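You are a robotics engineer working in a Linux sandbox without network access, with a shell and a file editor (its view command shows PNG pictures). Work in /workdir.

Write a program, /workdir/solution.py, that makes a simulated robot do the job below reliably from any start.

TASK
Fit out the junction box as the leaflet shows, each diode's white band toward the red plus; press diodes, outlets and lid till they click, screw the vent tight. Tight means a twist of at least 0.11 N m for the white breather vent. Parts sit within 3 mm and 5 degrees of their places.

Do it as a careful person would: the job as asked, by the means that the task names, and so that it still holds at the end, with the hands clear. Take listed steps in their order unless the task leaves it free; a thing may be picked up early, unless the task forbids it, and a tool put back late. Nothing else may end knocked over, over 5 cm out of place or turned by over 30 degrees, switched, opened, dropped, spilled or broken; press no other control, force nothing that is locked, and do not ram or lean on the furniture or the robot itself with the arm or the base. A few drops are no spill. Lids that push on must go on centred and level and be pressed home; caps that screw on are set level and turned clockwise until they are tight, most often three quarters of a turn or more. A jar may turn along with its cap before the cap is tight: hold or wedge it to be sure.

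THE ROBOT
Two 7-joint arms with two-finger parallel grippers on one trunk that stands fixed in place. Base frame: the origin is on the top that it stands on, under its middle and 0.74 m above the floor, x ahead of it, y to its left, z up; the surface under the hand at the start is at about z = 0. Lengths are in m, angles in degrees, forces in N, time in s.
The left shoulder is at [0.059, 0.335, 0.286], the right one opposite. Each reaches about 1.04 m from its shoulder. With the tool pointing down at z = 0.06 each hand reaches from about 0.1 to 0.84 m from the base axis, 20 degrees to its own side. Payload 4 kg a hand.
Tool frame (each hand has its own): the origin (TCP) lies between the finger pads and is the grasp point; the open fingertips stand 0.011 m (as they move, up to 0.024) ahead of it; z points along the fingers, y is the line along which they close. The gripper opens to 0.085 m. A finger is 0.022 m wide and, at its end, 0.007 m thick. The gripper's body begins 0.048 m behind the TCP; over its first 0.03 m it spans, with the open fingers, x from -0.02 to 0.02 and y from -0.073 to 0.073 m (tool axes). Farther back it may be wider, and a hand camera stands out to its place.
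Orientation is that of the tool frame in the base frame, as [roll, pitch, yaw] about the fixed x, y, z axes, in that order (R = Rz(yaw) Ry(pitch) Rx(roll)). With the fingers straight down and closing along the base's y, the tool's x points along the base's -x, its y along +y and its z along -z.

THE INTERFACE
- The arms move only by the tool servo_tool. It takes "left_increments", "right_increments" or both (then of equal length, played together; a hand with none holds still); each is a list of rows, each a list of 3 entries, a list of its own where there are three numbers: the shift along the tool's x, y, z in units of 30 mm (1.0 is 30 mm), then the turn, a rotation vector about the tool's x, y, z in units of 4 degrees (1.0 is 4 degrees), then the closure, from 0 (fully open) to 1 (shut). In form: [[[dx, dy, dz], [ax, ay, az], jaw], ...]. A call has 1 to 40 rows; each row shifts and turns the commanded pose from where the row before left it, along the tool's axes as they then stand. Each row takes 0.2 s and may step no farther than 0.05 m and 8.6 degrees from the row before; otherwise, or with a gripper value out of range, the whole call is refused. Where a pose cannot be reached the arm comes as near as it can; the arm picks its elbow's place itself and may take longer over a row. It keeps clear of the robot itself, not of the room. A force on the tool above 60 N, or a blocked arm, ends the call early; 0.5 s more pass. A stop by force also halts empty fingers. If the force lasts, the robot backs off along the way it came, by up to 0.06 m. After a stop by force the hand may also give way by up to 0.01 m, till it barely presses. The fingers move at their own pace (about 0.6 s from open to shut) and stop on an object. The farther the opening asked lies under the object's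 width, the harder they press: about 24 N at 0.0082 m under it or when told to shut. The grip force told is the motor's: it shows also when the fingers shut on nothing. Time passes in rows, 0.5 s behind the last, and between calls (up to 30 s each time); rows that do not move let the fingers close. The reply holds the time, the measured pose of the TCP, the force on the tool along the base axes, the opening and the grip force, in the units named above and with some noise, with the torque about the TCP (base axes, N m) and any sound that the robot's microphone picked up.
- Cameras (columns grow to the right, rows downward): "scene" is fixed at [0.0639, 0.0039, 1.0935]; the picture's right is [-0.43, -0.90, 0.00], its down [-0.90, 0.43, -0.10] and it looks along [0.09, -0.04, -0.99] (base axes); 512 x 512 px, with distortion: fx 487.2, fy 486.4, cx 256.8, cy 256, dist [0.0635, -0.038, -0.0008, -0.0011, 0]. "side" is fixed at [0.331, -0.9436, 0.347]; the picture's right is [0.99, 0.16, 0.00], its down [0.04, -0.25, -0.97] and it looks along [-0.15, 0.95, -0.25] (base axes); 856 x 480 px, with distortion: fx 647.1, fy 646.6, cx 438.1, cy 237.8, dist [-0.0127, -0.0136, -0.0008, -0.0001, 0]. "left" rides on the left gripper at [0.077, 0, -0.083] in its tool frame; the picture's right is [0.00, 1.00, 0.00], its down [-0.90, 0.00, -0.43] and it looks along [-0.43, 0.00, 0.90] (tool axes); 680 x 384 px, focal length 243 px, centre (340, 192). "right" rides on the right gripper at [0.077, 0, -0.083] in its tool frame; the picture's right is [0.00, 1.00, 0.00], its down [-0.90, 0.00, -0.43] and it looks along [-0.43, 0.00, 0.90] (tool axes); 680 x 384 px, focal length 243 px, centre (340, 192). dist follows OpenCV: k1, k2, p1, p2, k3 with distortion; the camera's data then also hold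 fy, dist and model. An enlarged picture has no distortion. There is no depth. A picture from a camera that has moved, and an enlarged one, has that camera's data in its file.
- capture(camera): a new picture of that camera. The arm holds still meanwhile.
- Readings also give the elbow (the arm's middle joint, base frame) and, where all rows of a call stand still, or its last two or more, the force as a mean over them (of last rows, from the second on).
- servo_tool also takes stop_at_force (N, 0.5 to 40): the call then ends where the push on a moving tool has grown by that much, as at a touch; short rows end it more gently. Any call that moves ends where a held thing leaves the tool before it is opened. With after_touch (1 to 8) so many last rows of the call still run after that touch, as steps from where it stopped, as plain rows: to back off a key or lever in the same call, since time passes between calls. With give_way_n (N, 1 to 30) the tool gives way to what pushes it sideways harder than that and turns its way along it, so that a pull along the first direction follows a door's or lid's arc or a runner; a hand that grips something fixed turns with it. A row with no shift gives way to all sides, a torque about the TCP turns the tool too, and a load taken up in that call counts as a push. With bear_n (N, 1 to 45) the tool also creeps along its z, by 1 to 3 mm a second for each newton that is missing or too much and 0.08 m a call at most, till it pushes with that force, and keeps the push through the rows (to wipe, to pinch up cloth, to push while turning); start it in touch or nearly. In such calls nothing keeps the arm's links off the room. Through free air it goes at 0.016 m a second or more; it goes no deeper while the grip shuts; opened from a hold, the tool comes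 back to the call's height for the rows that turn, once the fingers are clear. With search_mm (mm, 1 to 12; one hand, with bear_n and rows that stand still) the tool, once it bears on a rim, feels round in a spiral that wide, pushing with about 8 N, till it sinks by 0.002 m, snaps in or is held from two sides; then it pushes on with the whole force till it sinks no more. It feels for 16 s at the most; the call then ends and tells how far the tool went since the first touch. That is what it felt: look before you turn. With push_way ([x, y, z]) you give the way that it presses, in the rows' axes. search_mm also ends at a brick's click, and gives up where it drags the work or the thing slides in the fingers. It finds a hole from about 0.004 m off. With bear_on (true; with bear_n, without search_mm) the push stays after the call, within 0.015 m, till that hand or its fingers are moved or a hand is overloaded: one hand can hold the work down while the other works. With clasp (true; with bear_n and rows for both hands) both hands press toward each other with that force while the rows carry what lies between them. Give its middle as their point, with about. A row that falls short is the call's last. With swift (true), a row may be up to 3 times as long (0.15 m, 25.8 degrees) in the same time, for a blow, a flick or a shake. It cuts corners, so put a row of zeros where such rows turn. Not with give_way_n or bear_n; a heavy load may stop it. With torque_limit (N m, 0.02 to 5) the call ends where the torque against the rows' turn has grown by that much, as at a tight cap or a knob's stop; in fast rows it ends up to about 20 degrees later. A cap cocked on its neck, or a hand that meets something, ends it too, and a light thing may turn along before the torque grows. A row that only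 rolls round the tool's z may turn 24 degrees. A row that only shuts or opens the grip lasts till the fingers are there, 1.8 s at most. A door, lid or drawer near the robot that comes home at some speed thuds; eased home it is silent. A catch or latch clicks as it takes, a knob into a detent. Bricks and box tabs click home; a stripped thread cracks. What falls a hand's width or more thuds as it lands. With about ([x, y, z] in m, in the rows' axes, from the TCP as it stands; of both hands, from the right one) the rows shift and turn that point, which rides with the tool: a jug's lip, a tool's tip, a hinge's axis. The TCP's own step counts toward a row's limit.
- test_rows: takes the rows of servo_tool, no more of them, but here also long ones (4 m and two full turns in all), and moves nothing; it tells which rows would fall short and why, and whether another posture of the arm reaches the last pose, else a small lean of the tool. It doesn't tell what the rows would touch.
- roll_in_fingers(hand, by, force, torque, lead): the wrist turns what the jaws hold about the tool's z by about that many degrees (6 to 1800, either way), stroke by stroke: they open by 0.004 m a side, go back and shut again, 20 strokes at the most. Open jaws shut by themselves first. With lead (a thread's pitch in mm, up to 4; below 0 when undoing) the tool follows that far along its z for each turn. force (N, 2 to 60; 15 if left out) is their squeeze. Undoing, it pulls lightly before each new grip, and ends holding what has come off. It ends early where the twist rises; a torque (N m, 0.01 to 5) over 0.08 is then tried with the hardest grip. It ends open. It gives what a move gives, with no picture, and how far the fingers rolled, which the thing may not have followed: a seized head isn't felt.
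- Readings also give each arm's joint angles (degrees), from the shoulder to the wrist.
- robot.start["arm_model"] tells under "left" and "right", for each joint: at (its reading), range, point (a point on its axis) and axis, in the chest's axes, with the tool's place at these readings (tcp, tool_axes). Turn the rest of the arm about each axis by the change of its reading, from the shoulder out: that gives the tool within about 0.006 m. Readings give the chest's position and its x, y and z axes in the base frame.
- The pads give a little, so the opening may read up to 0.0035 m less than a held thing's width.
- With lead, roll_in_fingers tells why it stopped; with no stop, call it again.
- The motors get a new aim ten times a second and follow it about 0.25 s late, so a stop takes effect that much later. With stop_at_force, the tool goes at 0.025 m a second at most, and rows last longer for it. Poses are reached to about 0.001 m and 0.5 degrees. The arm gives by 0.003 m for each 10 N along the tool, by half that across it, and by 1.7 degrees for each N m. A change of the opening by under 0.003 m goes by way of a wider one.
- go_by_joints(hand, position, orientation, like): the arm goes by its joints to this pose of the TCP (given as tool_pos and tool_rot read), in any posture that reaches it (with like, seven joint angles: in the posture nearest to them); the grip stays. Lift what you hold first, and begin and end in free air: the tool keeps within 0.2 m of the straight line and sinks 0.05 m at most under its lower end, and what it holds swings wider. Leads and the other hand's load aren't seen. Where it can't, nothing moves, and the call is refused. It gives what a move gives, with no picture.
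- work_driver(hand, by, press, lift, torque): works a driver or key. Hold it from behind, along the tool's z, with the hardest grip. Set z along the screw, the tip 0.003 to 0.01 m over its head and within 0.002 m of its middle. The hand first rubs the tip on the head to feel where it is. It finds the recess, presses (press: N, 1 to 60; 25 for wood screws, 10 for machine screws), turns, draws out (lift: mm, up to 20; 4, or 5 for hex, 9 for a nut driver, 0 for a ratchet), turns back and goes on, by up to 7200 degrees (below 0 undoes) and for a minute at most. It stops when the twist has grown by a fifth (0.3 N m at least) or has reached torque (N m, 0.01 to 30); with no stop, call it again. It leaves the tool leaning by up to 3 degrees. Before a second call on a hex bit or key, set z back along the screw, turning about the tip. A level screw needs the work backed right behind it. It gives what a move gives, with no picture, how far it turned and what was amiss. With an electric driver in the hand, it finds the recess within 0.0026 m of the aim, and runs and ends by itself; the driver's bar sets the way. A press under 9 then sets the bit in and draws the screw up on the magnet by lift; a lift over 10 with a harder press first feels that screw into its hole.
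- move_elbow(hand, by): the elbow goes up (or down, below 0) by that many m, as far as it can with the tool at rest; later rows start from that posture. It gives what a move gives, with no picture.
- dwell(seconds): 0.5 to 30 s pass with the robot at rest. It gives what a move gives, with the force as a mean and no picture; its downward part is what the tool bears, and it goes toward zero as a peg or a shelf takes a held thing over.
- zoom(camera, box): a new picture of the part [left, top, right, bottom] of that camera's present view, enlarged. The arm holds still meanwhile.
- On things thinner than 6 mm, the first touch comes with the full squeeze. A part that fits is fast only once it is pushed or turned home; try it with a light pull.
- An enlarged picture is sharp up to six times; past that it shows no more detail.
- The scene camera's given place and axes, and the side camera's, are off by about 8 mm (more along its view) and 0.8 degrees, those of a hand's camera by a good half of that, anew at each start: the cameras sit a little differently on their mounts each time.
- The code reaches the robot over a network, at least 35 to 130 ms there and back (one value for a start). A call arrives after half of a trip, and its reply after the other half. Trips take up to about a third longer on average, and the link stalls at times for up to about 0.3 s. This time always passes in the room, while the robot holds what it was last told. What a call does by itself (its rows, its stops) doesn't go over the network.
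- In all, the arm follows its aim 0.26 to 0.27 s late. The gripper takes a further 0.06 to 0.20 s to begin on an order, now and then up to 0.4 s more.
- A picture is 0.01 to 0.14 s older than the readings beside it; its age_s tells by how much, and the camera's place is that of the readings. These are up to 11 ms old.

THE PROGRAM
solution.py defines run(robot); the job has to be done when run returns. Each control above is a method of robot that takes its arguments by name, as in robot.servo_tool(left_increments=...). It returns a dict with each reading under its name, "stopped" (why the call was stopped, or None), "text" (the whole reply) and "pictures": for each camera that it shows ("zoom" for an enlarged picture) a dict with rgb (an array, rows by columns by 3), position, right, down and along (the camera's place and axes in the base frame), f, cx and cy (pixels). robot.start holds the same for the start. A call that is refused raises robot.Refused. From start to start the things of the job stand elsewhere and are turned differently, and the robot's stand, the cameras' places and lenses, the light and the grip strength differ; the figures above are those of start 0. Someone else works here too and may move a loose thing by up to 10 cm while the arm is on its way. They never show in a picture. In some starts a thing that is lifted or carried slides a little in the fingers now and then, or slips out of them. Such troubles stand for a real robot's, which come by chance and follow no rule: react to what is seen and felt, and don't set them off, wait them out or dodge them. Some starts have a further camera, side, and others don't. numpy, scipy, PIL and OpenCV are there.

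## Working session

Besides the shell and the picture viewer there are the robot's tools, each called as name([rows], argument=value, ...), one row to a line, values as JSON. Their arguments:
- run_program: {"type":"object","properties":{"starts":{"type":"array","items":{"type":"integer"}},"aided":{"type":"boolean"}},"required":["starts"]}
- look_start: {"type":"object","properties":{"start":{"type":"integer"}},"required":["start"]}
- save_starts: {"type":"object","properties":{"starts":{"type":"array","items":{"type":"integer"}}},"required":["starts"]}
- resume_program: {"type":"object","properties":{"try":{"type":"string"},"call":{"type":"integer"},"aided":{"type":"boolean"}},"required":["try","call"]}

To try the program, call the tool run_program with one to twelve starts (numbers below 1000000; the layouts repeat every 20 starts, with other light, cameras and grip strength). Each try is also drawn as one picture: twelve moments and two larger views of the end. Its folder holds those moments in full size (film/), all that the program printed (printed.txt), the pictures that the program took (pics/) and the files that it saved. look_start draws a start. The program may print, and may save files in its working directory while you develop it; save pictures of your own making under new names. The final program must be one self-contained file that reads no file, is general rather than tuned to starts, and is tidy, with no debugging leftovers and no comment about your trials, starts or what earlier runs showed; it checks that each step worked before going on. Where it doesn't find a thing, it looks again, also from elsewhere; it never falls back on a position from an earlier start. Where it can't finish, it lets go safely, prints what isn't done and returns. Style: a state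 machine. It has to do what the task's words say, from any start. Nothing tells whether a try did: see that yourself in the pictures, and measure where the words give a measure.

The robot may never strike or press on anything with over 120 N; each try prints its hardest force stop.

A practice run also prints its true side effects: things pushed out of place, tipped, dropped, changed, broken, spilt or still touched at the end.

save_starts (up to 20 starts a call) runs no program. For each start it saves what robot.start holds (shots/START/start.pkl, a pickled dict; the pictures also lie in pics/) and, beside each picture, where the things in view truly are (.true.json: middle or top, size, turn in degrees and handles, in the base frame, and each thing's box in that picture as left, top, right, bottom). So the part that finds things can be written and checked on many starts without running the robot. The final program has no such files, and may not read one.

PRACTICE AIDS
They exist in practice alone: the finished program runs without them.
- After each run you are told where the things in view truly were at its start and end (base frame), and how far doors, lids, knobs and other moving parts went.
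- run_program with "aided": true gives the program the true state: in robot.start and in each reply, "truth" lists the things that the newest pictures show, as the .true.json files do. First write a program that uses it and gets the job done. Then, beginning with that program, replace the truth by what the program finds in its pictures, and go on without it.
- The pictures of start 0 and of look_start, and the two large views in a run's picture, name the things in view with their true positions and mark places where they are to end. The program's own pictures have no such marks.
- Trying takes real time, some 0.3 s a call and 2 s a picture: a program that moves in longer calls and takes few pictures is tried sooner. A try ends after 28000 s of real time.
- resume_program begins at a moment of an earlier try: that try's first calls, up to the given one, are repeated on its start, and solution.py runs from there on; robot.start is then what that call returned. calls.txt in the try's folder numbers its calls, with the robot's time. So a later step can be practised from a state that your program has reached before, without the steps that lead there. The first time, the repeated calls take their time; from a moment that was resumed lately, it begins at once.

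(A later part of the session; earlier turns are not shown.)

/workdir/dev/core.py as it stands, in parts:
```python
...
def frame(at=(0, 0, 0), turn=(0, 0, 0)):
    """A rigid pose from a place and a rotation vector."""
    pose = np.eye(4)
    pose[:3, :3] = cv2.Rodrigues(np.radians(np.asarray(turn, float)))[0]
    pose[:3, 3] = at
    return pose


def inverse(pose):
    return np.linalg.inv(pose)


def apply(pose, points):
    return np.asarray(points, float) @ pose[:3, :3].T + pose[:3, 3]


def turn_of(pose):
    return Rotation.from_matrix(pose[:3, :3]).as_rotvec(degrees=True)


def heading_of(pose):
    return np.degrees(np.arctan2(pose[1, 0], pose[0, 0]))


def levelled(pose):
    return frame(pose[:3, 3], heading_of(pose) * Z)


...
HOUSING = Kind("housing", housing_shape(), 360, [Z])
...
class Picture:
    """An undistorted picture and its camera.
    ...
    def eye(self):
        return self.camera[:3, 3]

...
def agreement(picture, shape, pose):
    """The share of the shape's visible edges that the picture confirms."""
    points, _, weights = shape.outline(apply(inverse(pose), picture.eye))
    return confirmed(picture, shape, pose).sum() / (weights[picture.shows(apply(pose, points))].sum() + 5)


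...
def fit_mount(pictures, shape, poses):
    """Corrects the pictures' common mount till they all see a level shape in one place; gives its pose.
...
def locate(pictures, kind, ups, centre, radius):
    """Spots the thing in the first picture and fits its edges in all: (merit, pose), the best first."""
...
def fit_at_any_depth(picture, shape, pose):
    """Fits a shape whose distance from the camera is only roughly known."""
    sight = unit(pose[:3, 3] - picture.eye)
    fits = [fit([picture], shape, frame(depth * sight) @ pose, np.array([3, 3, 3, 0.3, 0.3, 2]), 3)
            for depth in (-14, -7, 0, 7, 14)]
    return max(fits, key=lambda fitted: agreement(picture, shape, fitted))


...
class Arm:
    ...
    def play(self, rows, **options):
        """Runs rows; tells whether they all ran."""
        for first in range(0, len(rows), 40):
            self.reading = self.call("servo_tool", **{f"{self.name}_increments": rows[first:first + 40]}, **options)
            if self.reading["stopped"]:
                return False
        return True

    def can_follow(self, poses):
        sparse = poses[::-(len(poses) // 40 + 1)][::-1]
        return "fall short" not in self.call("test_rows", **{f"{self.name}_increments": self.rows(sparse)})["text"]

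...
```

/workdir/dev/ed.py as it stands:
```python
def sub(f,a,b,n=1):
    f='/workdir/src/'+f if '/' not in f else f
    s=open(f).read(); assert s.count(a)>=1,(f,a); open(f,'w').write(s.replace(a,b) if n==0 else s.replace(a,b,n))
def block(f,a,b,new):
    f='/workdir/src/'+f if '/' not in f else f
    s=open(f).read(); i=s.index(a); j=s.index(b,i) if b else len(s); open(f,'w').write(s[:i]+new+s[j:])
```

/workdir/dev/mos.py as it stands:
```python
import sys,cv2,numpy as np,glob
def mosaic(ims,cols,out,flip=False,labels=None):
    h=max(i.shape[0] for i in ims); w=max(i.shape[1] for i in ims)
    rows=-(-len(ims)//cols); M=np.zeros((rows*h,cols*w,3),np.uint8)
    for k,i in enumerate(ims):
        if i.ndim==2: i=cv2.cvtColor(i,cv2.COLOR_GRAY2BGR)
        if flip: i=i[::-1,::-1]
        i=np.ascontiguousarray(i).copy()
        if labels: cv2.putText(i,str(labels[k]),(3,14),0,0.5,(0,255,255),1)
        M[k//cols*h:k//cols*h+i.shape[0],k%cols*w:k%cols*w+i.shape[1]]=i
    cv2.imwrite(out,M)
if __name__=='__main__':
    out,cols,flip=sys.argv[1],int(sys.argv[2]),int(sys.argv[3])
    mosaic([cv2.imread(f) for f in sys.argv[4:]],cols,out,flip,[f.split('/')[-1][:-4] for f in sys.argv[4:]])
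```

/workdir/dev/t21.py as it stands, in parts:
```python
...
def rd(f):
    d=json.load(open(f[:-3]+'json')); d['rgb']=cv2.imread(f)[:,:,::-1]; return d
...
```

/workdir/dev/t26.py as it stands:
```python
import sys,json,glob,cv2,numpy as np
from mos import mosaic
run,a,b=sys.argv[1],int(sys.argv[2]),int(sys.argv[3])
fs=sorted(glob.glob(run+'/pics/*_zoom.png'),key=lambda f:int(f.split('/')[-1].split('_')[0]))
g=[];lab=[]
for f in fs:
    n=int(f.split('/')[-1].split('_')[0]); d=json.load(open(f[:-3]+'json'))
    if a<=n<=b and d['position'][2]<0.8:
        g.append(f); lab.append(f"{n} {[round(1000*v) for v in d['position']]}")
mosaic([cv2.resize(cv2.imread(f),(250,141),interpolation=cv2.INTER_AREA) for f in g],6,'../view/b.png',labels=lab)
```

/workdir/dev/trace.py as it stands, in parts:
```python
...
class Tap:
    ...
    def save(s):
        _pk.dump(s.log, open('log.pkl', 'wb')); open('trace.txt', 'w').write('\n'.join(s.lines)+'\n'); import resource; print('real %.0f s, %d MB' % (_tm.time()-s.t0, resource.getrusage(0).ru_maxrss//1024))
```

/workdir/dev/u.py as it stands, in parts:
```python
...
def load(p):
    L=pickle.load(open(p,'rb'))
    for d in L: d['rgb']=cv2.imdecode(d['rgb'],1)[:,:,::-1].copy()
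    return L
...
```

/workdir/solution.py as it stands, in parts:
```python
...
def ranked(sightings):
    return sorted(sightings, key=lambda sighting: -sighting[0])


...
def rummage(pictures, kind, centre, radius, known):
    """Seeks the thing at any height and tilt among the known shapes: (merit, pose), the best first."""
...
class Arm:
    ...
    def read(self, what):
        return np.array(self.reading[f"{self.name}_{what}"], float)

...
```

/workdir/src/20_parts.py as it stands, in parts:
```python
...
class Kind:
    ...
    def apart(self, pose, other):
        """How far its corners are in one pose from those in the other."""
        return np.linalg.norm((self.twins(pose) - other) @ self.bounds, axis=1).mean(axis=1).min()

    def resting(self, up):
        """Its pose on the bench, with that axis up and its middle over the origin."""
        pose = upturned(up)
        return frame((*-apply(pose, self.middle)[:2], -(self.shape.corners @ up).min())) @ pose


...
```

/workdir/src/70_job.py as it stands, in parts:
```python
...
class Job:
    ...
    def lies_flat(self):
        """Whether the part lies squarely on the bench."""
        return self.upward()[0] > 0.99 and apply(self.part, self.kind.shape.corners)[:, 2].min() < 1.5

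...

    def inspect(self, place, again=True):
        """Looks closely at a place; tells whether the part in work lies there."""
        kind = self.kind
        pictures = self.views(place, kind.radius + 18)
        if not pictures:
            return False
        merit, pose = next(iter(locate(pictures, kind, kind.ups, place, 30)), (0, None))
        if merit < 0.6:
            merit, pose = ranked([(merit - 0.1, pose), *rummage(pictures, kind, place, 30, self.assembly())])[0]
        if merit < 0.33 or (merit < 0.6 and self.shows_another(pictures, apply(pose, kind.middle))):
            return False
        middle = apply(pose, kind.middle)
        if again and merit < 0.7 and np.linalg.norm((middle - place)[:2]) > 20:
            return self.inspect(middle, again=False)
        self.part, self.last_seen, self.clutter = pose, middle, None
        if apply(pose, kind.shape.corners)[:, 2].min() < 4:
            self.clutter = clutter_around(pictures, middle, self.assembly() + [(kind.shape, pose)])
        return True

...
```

View /workdir/view/b.png

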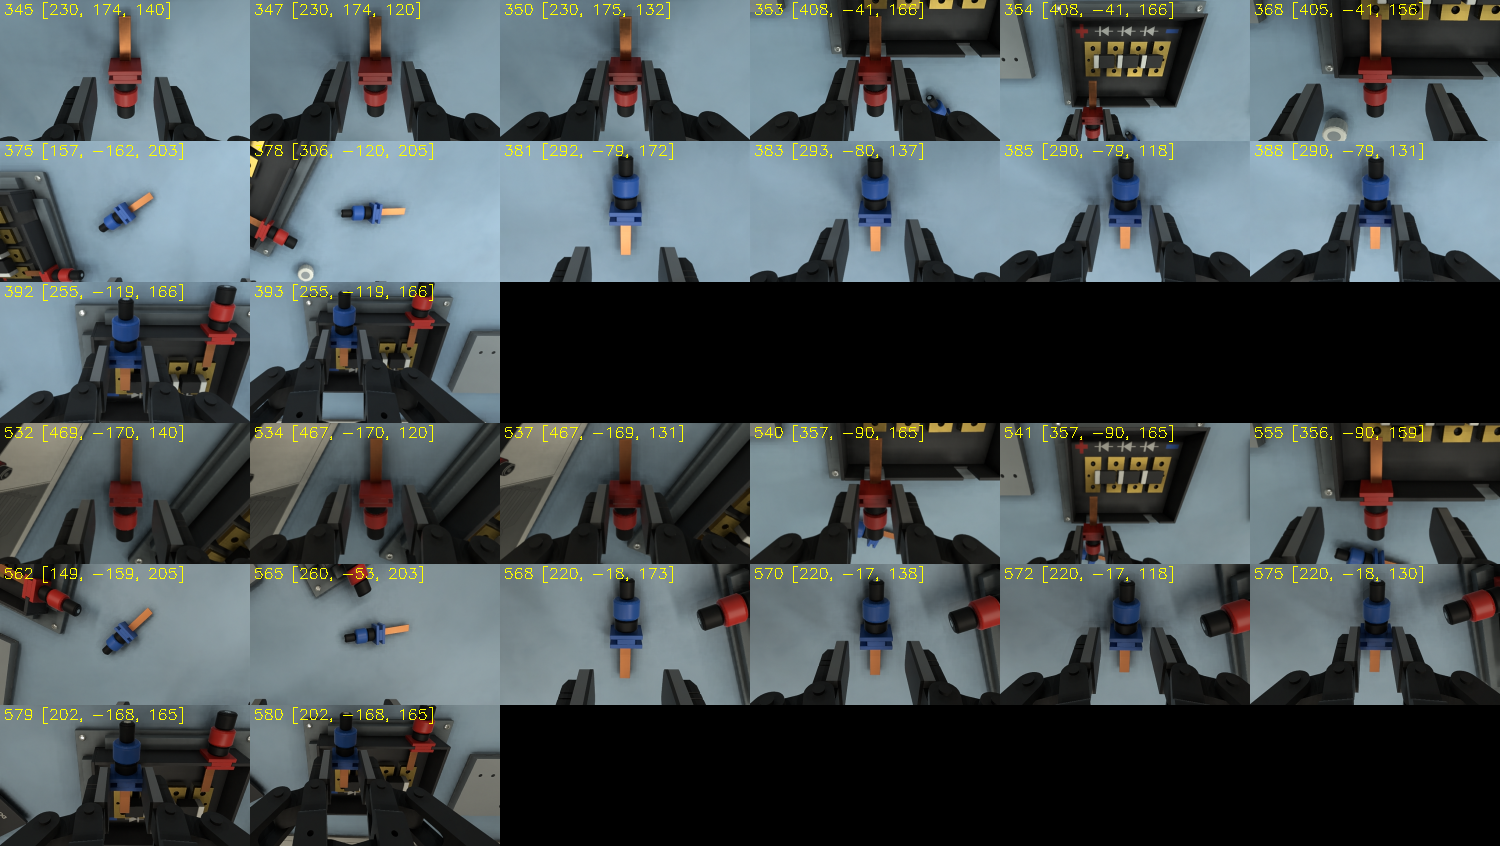

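```bash
cd /workdir/dev; python3 t26.py ../runs/040_start132 296 343; cp ../view/b.png ../view/c.png; python3 t26.py ../runs/040_start136 484 530; python3 - <<'E'
import cv2,numpy as np
a,b=cv2.imread('../view/c.png'),cv2.imread('../view/b.png'); cv2.imwrite('../view/b.png',np.vstack([a,b]))
E
awk '$1>=292 && $1<=326 {printf "%s:%s(%s) ", $1,$4,$2}' ../runs/040_start132/calls.txt | sed 's/servo_tool/S/g; s/test_rows/t/g; s/zoom/Z/g'; echo; awk '$1>=470 && $1<=507 {printf "%s:%s(%s) ", $1,$4,$2}' ../runs/040_start136/calls.txt | sed 's/servo_tool/S/g; s/test_rows/t/g; s/zoom/Z/g'
```

```text
292:Z(438.1) 293:t(468.2) 294:S(472.0) 295:Z(472.1) 296:t(472.1) 297:S(474.4) 298:Z(474.4) 299:t(476.3) 300:S(479.1) 301:Z(479.2) 302:S(481.8) 303:Z(481.9) 304:S(484.0) 305:Z(484.1) 306:S(485.9) 307:S(487.3) 308:Z(487.4) 309:t(487.9) 310:S(491.1) 311:Z(491.2) 312:Z(491.7) 313:S(493.0) 314:S(494.0) 315:S(497.0) 316:S(498.8) 317:S(500.5) 318:S(501.9) 319:S(503.3) 320:S(504.3) 321:S(507.6) 322:S(510.2) 323:S(511.6) 324:S(513.2) 325:Z(513.3) 326:t(516.4) 
470:Z(732.9) 471:t(732.9) 472:S(736.1) 473:Z(736.1) 474:t(766.2) 475:S(768.5) 476:Z(768.6) 477:t(768.6) 478:S(770.4) 479:Z(770.5) 480:t(772.0) 481:S(775.2) 482:Z(775.2) 483:S(777.9) 484:Z(778.0) 485:S(780.1) 486:Z(780.1) 487:S(781.6) 488:S(783.0) 489:Z(783.1) 490:t(783.4) 491:S(786.8) 492:Z(786.9) 493:Z(787.2) 494:S(788.5) 495:S(789.4) 496:S(790.9) 497:S(792.7) 498:S(794.0) 499:S(795.4) 500:S(796.8) 501:S(797.7) 502:S(801.5) 503:S(804.0) 504:S(805.4) 505:S(806.9) 506:Z(807.0) 507:t(809.5) 
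```

View /workdir/view/b.png

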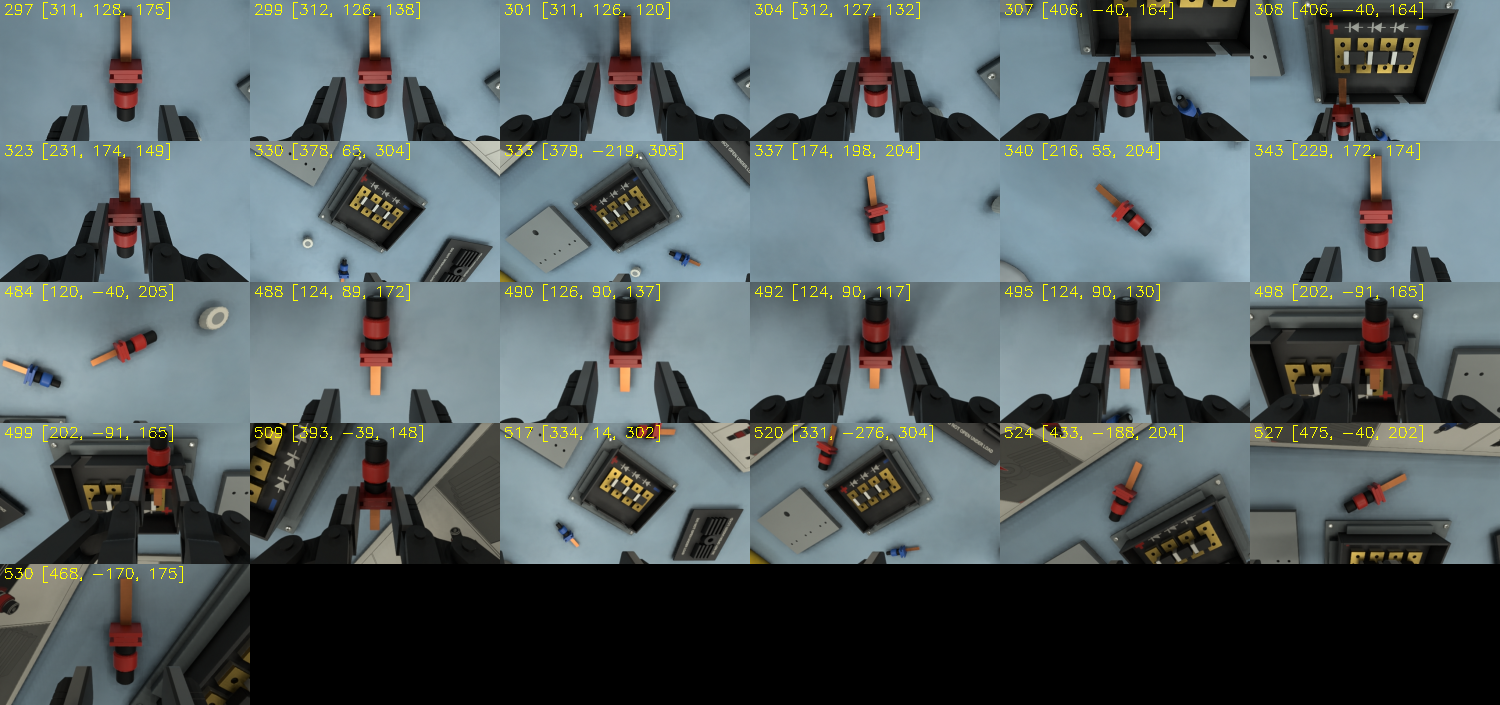

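```bash
cd /workdir/dev; python3 - <<'E'
import cv2,numpy as np
from mos import mosaic
mosaic([cv2.imread(f'../runs/040_start{s}/pics/{n}_zoom.png') for s,n in ((132,307),(132,323),(136,498),(136,509))],2,'../view/b.png')
E
awk '$1>=262 && $1<=293 {printf "%s:%s(%s) ", $1,$4,$2}' ../runs/040_start132/calls.txt | sed 's/servo_tool/S/g; s/test_rows/t/g; s/zoom/Z/g'; echo; awk '$1>=445 && $1<=471 {printf "%s:%s(%s) ", $1,$4,$2}' ../runs/040_start136/calls.txt | sed 's/servo_tool/S/g; s/test_rows/t/g; s/zoom/Z/g'; echo; grep -l "does not go in" ../runs/0[23]*/printed.txt | while read f; do echo $f $(grep "does not go in" $f); done
```

```text
262:Z(391.6) 263:S(393.4) 264:S(394.9) 265:Z(394.9) 266:t(395.4) 267:S(398.5) 268:Z(398.6) 269:Z(399.0) 270:S(400.3) 271:S(401.4) 272:S(402.4) 273:S(403.4) 274:S(405.0) 275:S(406.8) 276:S(416.5) 277:S(418.7) 278:S(419.7) 279:S(421.1) 280:t(421.4) 281:S(424.6) 282:Z(424.6) 283:S(427.1) 284:S(429.4) 285:S(430.8) 286:S(432.2) 287:t(432.4) 288:S(435.0) 289:Z(435.1) 290:t(435.2) 291:S(438.0) 292:Z(438.1) 293:t(468.2) 
445:S(695.4) 446:Z(695.5) 447:S(697.0) 448:S(698.4) 449:Z(698.4) 450:t(698.9) 451:S(702.2) 452:Z(702.3) 453:Z(702.7) 454:S(704.0) 455:S(705.3) 456:S(707.1) 457:S(714.5) 458:S(716.6) 459:S(717.6) 460:S(719.0) 461:t(719.0) 462:S(722.0) 463:Z(722.1) 464:S(724.2) 465:S(726.4) 466:S(727.5) 467:S(728.9) 468:t(729.1) 469:S(732.8) 470:Z(732.9) 471:t(732.9) 
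../runs/026_start89/printed.txt insert: the terminal block does not go in
../runs/035_start90/printed.txt insert: the blue outlet does not go in insert: the blue outlet does not go in insert: the blue outlet does not go in insert: the blue outlet does not go in insert: the blue outlet does not go in insert: the blue outlet does not go in insert: the blue outlet does not go in
../runs/037_start102/printed.txt insert: the diode does not go in
../runs/037_start105/printed.txt insert: the red outlet does not go in
../runs/037_start90/printed.txt insert: the red outlet does not go in
../runs/038_start112/printed.txt insert: the diode does not go in
```

View /workdir/view/b.png

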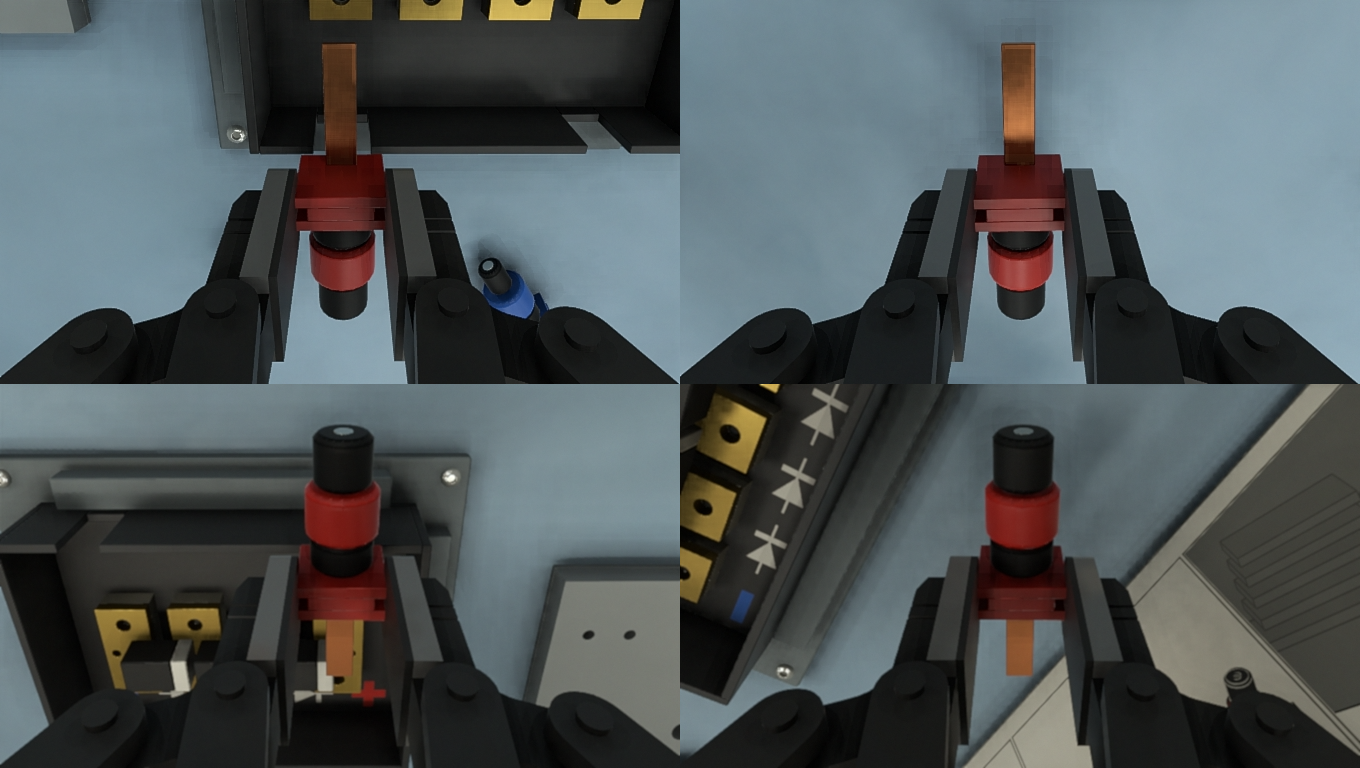

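```bash
cd /workdir/dev; for s in 105 90; do grep -n -B22 "SETBACK the red outlet does not go in" ../runs/037_start$s/trace.txt | sed -E "s/(left|right)_mean force: \[[^]]*\]( \| )?//g; s/, .push_way.: \[[^]]*\]//; s/'//g; s/, / /g" | cut -c1-330; echo; done
```

```text
543-   fit red outlet [-0.18 -0.03 -0.14 -0.04 -0.09 -0.72] 0.91
544-   grip right 22 34 0.0 None
545-== CARRY red outlet call 286 cpu 92
546- #288 432.2  r  [332.2 -41.1 83.4] F [-0.2 1.1 -0.1] M [-0.04 0.02 0.0] w 22.0 26.8 
547-   fit red outlet [-0.1 0.0 -0.13 -0.01 0.01 -0.03] 0.92
548-   fit red outlet [-0.09 0.0 -0.13 -0.01 0.01 -0.03] 0.92
549-   fit red outlet [-0.09 0.0 -0.13 -0.01 0.01 -0.03] 0.92
550-   fit red outlet [-0.09 0.0 -0.13 -0.01 0.01 -0.03] 0.92
551-   fit red outlet [-0.09 0.0 -0.13 -0.01 0.01 -0.03] 0.92
552-   fit red outlet [-0.09 0.0 -0.13 -0.01 0.01 -0.03] 0.92
553-   fit housing [-0.04 0.42 0.0 0.0 0.0 -0.24] 0.81
554- #291 434.2  r {stop_at_force: 4} [330.0 -40.2 75.4] F [0.5 0.4 -0.2] M [-0.02 -0.02 0.0] w 22.0 26.8 
555-   off [-0.63 0.04 22.3 -0.01 0.03 0.41]
556- #292 435.2  r {stop_at_force: 4} [330.8 -40.3 75.3] F [-0.4 0.6 -0.9] M [0.03 -0.02 -0.02] w 22.0 27.2 
557-   off [0.16 -0.04 22.2 -0.01 0.03 -0.19]
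558-== INSERT red outlet call 292 cpu 93
559- #293 436.6  r {stop_at_force: 4} [331.6 -39.9 72.1] F [0.2 -0.1 0.3] M [0.02 0.0 0.02] w 22.0 26.7 stopped in row 5 (right hand): TOUCH
560- #294 438.4  r {bear_n: 6} [331.8 -39.6 71.8] F [-0.7 -1.4 6.6] M [0.0 0.04 -0.03] w 22.0 27.2 
561-   off [1.1 0.72 18.7 0.09 0.13 -0.09]
562- #295 450.7  r {bear_n: 10 search_mm: 3} [337.2 -40.0 60.1] F [0.5 -0.6 1.0] M [0.02 -0.01 -0.02] w 22.0 26.6 the right tool went since the first touch: [0.0055 -0.0006 -0.0119] | stopped in row 5 (right hand): it sank and bears again or is held from two sides; the commanded pose is now the measured one
563- #296 452.9  r {bear_n: 8} [337.3 -40.0 59.8] F [-0.3 -2.6 9.5] M [-0.02 0.14 0.01] w 22.0 26.8 
564-   off [6.67 0.13 6.7 -0.21 0.02 0.2]
565:!! SETBACK the red outlet does not go in 

520-   fit red outlet [-0.12 0.04 -0.15 -0.17 0.06 0.08] 0.93
521-   fit red outlet [-0.12 0.04 -0.14 -0.16 0.06 0.08] 0.93
522-   fit red outlet [-0.12 0.04 -0.14 -0.16 0.06 0.08] 0.93
523-   fit red outlet [-0.12 0.04 -0.14 -0.16 0.06 0.08] 0.93
524-   fit red outlet [-0.12 0.04 -0.14 -0.16 0.06 0.08] 0.93
525-   fit red outlet [-0.12 0.04 -0.14 -0.16 0.06 0.08] 0.93
526-   fit housing [0.37 -0.25 0.0 0.0 0.0 0.37] 0.82
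527- #284 436.3  r {stop_at_force: 4} [330.2 -40.5 73.8] F [0.2 -0.5 -1.2] M [-0.03 0.01 0.0] w 22.0 42.7 
528-   off [-0.16 0.5 21.7 -0.05 0.02 -0.2]
529- #285 437.3  r {stop_at_force: 4} [331.3 -40.3 76.2] F [-0.1 0.2 0.0] M [0.03 0.0 0.0] w 22.0 43.0 
530-   off [0.94 0.7 24.1 -0.05 0.02 -0.1]
531- #286 438.4  r {stop_at_force: 4} [330.0 -42.4 74.1] F [0.4 0.3 -0.1] M [-0.01 -0.01 0.03] w 22.0 42.7 
532-   off [-0.37 -1.4 22.0 -0.05 0.02 0.3]
533- #287 439.4  r {stop_at_force: 4} [330.6 -41.0 74.2] F [0.7 0.8 -0.7] M [0.06 0.0 0.0] w 22.0 43.0 
534-   off [0.24 0.06 22.1 0.05 0.02 -0.2]
535-== INSERT red outlet call 287 cpu 79
536- #288 440.9  r {stop_at_force: 4} [330.8 -40.1 70.8] F [0.5 0.4 -0.5] M [0.0 -0.03 -0.02] w 22.0 42.8 stopped in row 5 (right hand): TOUCH
537- #289 442.7  r {bear_n: 6} [331.1 -39.9 70.6] F [0.3 0.0 4.5] M [0.05 0.01 0.01] w 22.0 42.4 
538-   off [0.8 1.29 18.5 0.26 -0.08 -0.19]
539- #290 452.6  r {bear_n: 10 search_mm: 3} [336.1 -39.9 60.0] F [-0.5 -0.8 1.8] M [0.01 0.0 0.04] w 22.0 42.7 the right tool went since the first touch: [0.005 0.0002 -0.0107] | stopped in row 5 (right hand): it sank and bears again or is held from two sides; the commanded pose is now the measured one
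540- #291 454.8  r {bear_n: 8} [336.1 -39.9 59.8] F [-0.1 -2.0 8.6] M [0.02 0.08 0.0] w 22.0 42.8 
541-   off [5.49 0.9 7.71 -0.35 0.41 -0.1]
542:!! SETBACK the red outlet does not go in 
```

```bash
cd /workdir/dev; cat > t28.py <<'E'
import sys,json,glob,cv2,numpy as np,core as C
from t21 import rd
from mos import mosaic
np.set_printoptions(precision=2,suppress=True)
run='../runs/040_start131'
F={int(f.split('/')[-1].split('_')[0]):f for f in glob.glob(run+'/pics/*_zoom.png')}
seq=[(n,json.load(open(F[n][:-3]+'json'))['position'][2]<0.8) for n in sorted(F)][:40]
print(seq)
hand=[n for n,h in seq if h]
rough=np.array([378,20,0.]); ims=[]
for k in range(0,16,4):
    mount=np.eye(4)
    P=[C.Picture(rd(F[n]),mount) for n in hand[k:k+4]]
    try:
        L=[C.locate([p],C.HOUSING,[C.Z],rough,45) for p in P]
        print([[ (round(float(m),2),round(C.heading_of(q))) for m,q in l] for l in L])
        P=[p for p,l in zip(P,L) if l]
        poses=[C.fit_at_any_depth(p,C.HOUSING.shape,C.levelled(l[0][1])) for p,l in zip(P,[l for l in L if l])]
        print([(q[:3,3],round(float(C.agreement(p,C.HOUSING.shape,q)),2)) for p,q in zip(P,poses)])
        H=C.fit_mount(P,C.HOUSING.shape,poses); print(hand[k:k+4],H[:3,3],mount[:3,3],C.turn_of(mount),[round(float(C.agreement(p,C.HOUSING.shape,H)),2) for p in P])
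    except Exception as e: print(e)
    ims+=[cv2.resize(cv2.imread(F[n]),(340,192),interpolation=cv2.INTER_AREA) for n in hand[k:k+4]]
mosaic(ims,4,'../view/b.png')
E
OMP_NUM_THREADS=1 python3 t28.py
```

```text
[(9, False), (10, False), (11, False), (12, False), (13, False), (14, False), (15, False), (16, False), (17, False), (23, True), (26, True), (31, True), (34, True), (40, False), (41, False), (42, False), (43, False), (44, False), (45, False), (46, False), (47, False), (48, False), (53, True), (56, True), (61, True), (64, True), (73, True), (76, True), (80, True), (84, True), (88, True), (91, True), (95, True), (97, True), (100, True), (103, True), (107, True), (108, True), (118, True), (122, True)]
[[(0.28, 1)], [(0.29, 1)], [(0.36, 0)], [(0.23, 0)]]
[(array([381.46,  20.32,  10.4 ]), 0.54), (array([381.63,  18.  ,  14.37]), 0.45), (array([378.83,  23.29,  14.72]), 0.82), (array([378.62,  22.93,  14.65]), 0.85)]
[23, 26, 31, 34] [379.77  20.11   0.  ] [ 3.24 -5.64 13.34] [-0.02 -0.1   0.12] [0.48, 0.43, 0.82, 0.84]
[[(0.3, 1)], [(0.28, 0)], [(0.38, 0)], [(0.27, 0)]]
[(array([381.15,  19.82,  10.86]), 0.6), (array([381.43,  18.33,  14.43]), 0.45), (array([378.89,  23.34,  14.61]), 0.82), (array([378.81,  22.92,  14.63]), 0.86)]
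[53, 56, 61, 64] [379.34  20.03   0.  ] [ 3.06 -4.77 13.65] [ 0.15 -0.16  0.32] [0.48, 0.45, 0.81, 0.86]
[[(0.64, -1)], [(0.62, 0)], [(0.7, -1)], [(0.65, -1)]]
[(array([379.29,  18.96,   1.35]), 0.85), (array([380.94,  17.78,   1.23]), 0.81), (array([376.66,  21.94,   1.33]), 0.84), (array([377.02,  22.06,   1.08]), 0.8)]
[73, 76, 80, 84] [377.96  20.31   0.  ] [-0.86 -0.57  1.43] [-0.55  0.25 -0.51] [0.84, 0.81, 0.84, 0.8]
[[], [], [], []]
[]
can't multiply sequence by non-int of type 'numpy.float64'
numpy/_core/fromnumeric.py:3860: RuntimeWarning: Mean of empty slice.
  return _methods._mean(a, axis=axis, dtype=dtype,
numpy/_core/_methods.py:144: RuntimeWarning: invalid value encountered in scalar divide
  ret = ret.dtype.type(ret / rcount)
```

View /workdir/view/b.png

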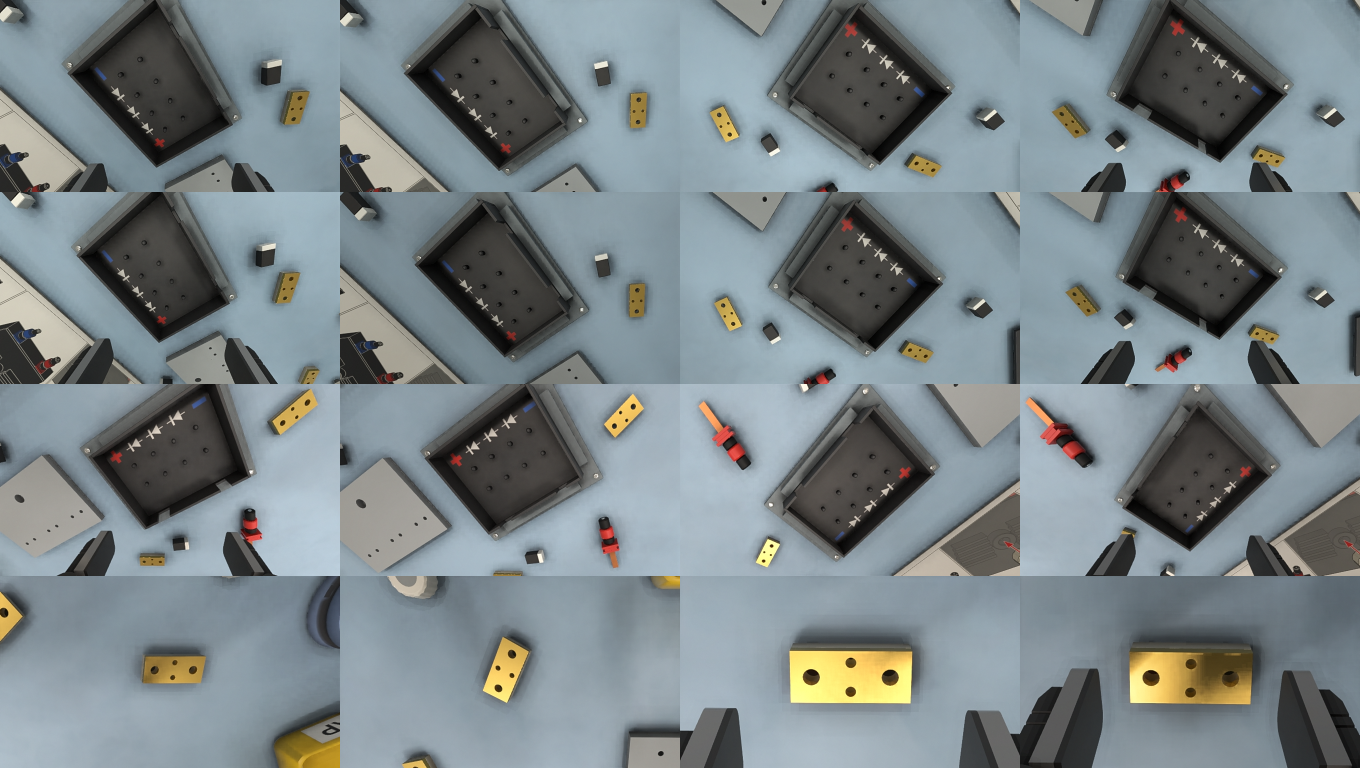

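```bash
cd /workdir/dev; nproc; cat > t29.py <<'E'
import sys,json,glob,cv2,pickle,numpy as np,core as C
from t21 import rd
from multiprocessing import Pool
np.set_printoptions(precision=2,suppress=True,linewidth=150)
M={}
for g in sorted(glob.glob('../runs/0*/snaps.pkl')):
    v=list(pickle.load(open(g,'rb')).values())[-1]; n=int(g.split('start')[1].split('/')[0]); M[n]=v
A=np.array([np.r_[a[0][:3,3],C.turn_of(a[0])] for v in M.values() for a in v['arms']])
HS={n%20:v['housing'][:3,3] for n,v in M.items()}
def rounds(P,rough):
    L=[C.locate([p],C.HOUSING,[C.Z],rough,45) for p in P]
    Q=[p for p,l in zip(P,L) if l]
    if len(Q)<3: return None
    poses=[C.fit_at_any_depth(p,C.HOUSING.shape,C.levelled(l[0][1])) for p,l in zip(P,L) if l]
    H=C.fit_mount(Q,C.HOUSING.shape,poses)
    return min(C.agreement(p,C.HOUSING.shape,H) for p in Q)
def job(a):
    run,k=a; n=int(run.split('start')[1]); rng=np.random.default_rng(n*2+k)
    F={int(f.split('/')[-1].split('_')[0]):f for f in glob.glob(run+'/pics/*_zoom.png')}
    hand=[i for i in sorted(F)[:30] if json.load(open(F[i][:-3]+'json'))['position'][2]<0.6]
    mount=np.eye(4); P=[C.Picture(rd(F[i]),mount) for i in hand[4*k:4*k+4]]; rough=HS[n%20]+np.r_[rng.normal(0,8,2),0]
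    for _ in range(3): a0=rounds(P,rough)
    true=mount.copy(); out=[]; G=[p.given.copy() for p in P]
    for t in range(3):
        e=rng.normal(0,1,6)*A.std(0)*1.8; E=C.frame(e[:3],e[3:])
        for p,g in zip(P,G): p.given=g@true@C.inverse(E)
        mount[:]=np.eye(4); r=[]
        for _ in range(3):
            ag=rounds(P,rough); d=C.apply(C.inverse(E)@mount,np.array([0,0,120.]))-(0,0,120)
            r+=[ag or 0,np.linalg.norm(d)]
        out.append(np.r_[n,k,a0,e[:3],r])
    return out
if __name__=='__main__':
    print(len(A),A.std(0),np.abs(A).max(0))
    runs=[r for r in sorted(glob.glob('../runs/040*')+glob.glob('../runs/039*')) if '131' not in r]
    R=np.array(sum(Pool(4).map(job,[(r,k) for r in runs for k in (0,1)]),[])); np.save('cal.npy',R)
    for i in range(3):
        ag,er=R[:,6+2*i],R[:,7+2*i]; print('round',i+1,'rejected',(ag<.55).sum(),'accepted but off >1mm',((ag>=.55)&(er>1)).sum(),'of',len(R),'median err',np.median(er))
    print(R[(R[:,6]<.7)|(R[:,7]>1)])
E
time OMP_NUM_THREADS=1 python3 t29.py
```

```text
2
124 [3.05 3.03 5.11 0.3  0.3  0.28] [10.    7.45 12.9   0.85  1.07  0.86]
Still running in the background as job /tmp/bash_jobs.1000/b64245306e49 (pid 31505).
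```

```bash
cat /tmp/bash_jobs.1000/b64245306e49/stdout; tail -4 /tmp/bash_jobs.1000/b64245306e49/stderr
```

```text
2
124 [3.05 3.03 5.11 0.3  0.3  0.28] [10.    7.45 12.9   0.85  1.07  0.86]
round 1 rejected 9 accepted but off >1mm 0 of 120 median err 0.019995511294571257
round 2 rejected 0 accepted but off >1mm 0 of 120 median err 0.018215186856910447
round 3 rejected 0 accepted but off >1mm 0 of 120 median err 0.01832694223476971
[[119.     1.     0.78   3.14  -6.13   8.75   0.39   1.39   0.78   0.02   0.78   0.02]
 [123.     0.     0.72   0.3   -2.46 -16.86   0.25   3.1    0.72   0.02   0.72   0.02]
 [124.     0.     0.79   8.02   9.37 -11.55   0.21   2.51   0.78   0.01   0.78   0.01]
 [124.     0.     0.79   0.48   4.9   22.28   0.54   4.5    0.78   0.02   0.78   0.02]
 [125.     1.     0.76  -4.73  -1.16 -27.69   0.24  11.23   0.76   0.01   0.76   0.01]
 [127.     1.     0.81   6.65 -11.9   21.44   0.34  12.27   0.81   0.01   0.81   0.01]
 [128.     0.     0.75  -5.8   -2.78 -21.16   0.21   6.14   0.75   0.04   0.75   0.04]
 [129.     0.     0.81   1.58   0.3  -19.85   0.19  10.29   0.81   0.03   0.81   0.03]
 [130.     0.     0.74   7.37  -1.29 -18.8    0.17   8.35   0.73   0.11   0.73   0.11]]

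real	26m52.072s
user	50m44.510s
sys	0m10.522s
```

```bash
cd /workdir; cat > /tmp/e.py <<'E'
from ed import *
sub('20_parts.py','''    def resting(self, up):
''','''    def bottom(self, pose):
        """How high its lowest corner is in that pose."""
        return apply(pose, self.shape.corners)[:, 2].min()

    def resting(self, up):
''')
sub('70_job.py','apply(self.part, self.kind.shape.corners)[:, 2].min() < 1.5','self.kind.bottom(self.part) < 1.5')
sub('70_job.py','apply(pose, kind.shape.corners)[:, 2].min() < 4','kind.bottom(pose) < 4')
sub('70_job.py','''        merit, pose = next(iter(locate(pictures, kind, kind.ups, place, 30)), (0, None))
        if merit < 0.6:
            merit, pose = ranked([(merit - 0.1, pose), *rummage(pictures, kind, place, 30, self.assembly())])[0]
''','''        merit, pose = self.best_sighting(pictures, place)
''')
sub('70_job.py','''    def inspect(self, place, again=True):
''','''    def best_sighting(self, pictures, place):
        """The part's merit and pose near a place. A slight tilt that would dip it into the bench is no real one."""
        kind = self.kind
        merit, flat = next(iter(locate(pictures, kind, kind.ups, place, 30)), (0, None))
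        if merit >= 0.6:
            return merit, flat
        merit, pose = ranked([(merit - 0.1, flat), *rummage(pictures, kind, place, 30, self.assembly())])[0]
        dips = flat is not None and kind.bottom(pose) < -1 and kind.apart(pose, flat) < 4
        return merit, flat if dips else pose

    def inspect(self, place, again=True):
''')
E
PYTHONPATH=/workdir/dev python3 /tmp/e.py; dev/build.sh; awk 'length>120' solution.py | wc -l; cd dev; cat > t30.py <<'E'
exec(open('t27.py').read().split('d0=')[0])
K=C.BLOCK
class J(C.Job):
    def __init__(s): s.steps=list(C.STEPS)
    def assembly(s): return [(C.HOUSING.shape,H)]
for views,pl in (((151,154),(3,-228,5)),((151,154),(8,-222,5)),((167,170),(5,-228,6)),((185,189),(5,-228,6))):
    V=[C.Picture(rd(F[n]),mount) for n in views]; pl=np.array(pl,float)
    f=C.locate(V,K,K.ups,pl,30)[0]; r=C.rummage(V,K,pl,30,[(C.HOUSING.shape,H)])[0]
    m,pose=J().best_sighting(V,pl); print(views,round(f[0],2),round(K.apart(f[1],r[1]),2),round(K.bottom(r[1]),2),round(m,2),pose[:3,3],pose[:3,2])
E
OMP_NUM_THREADS=1 python3 t30.py
```

```text
0
[ 327.98 -129.21    0.  ] [-4.75  4.08 -2.57] [-0.36 -0.2  -0.17]
(151, 154) 0.59 2.56 -2.59 0.85 [   4.04 -228.02    0.08] [-0.05  0.    1.  ]
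(151, 154) 0.58 2.49 -2.57 0.85 [   4.04 -228.02    0.08] [-0.05  0.    1.  ]
(167, 170) 0.61 2.6 -2.11 0.61 [   3.11 -228.07    0.01] [-0.02 -0.    1.  ]
(185, 189) 0.3 1.35 -0.06 0.83 [  28.46 -233.88    0.04] [ 0.01 -0.    1.  ]
```

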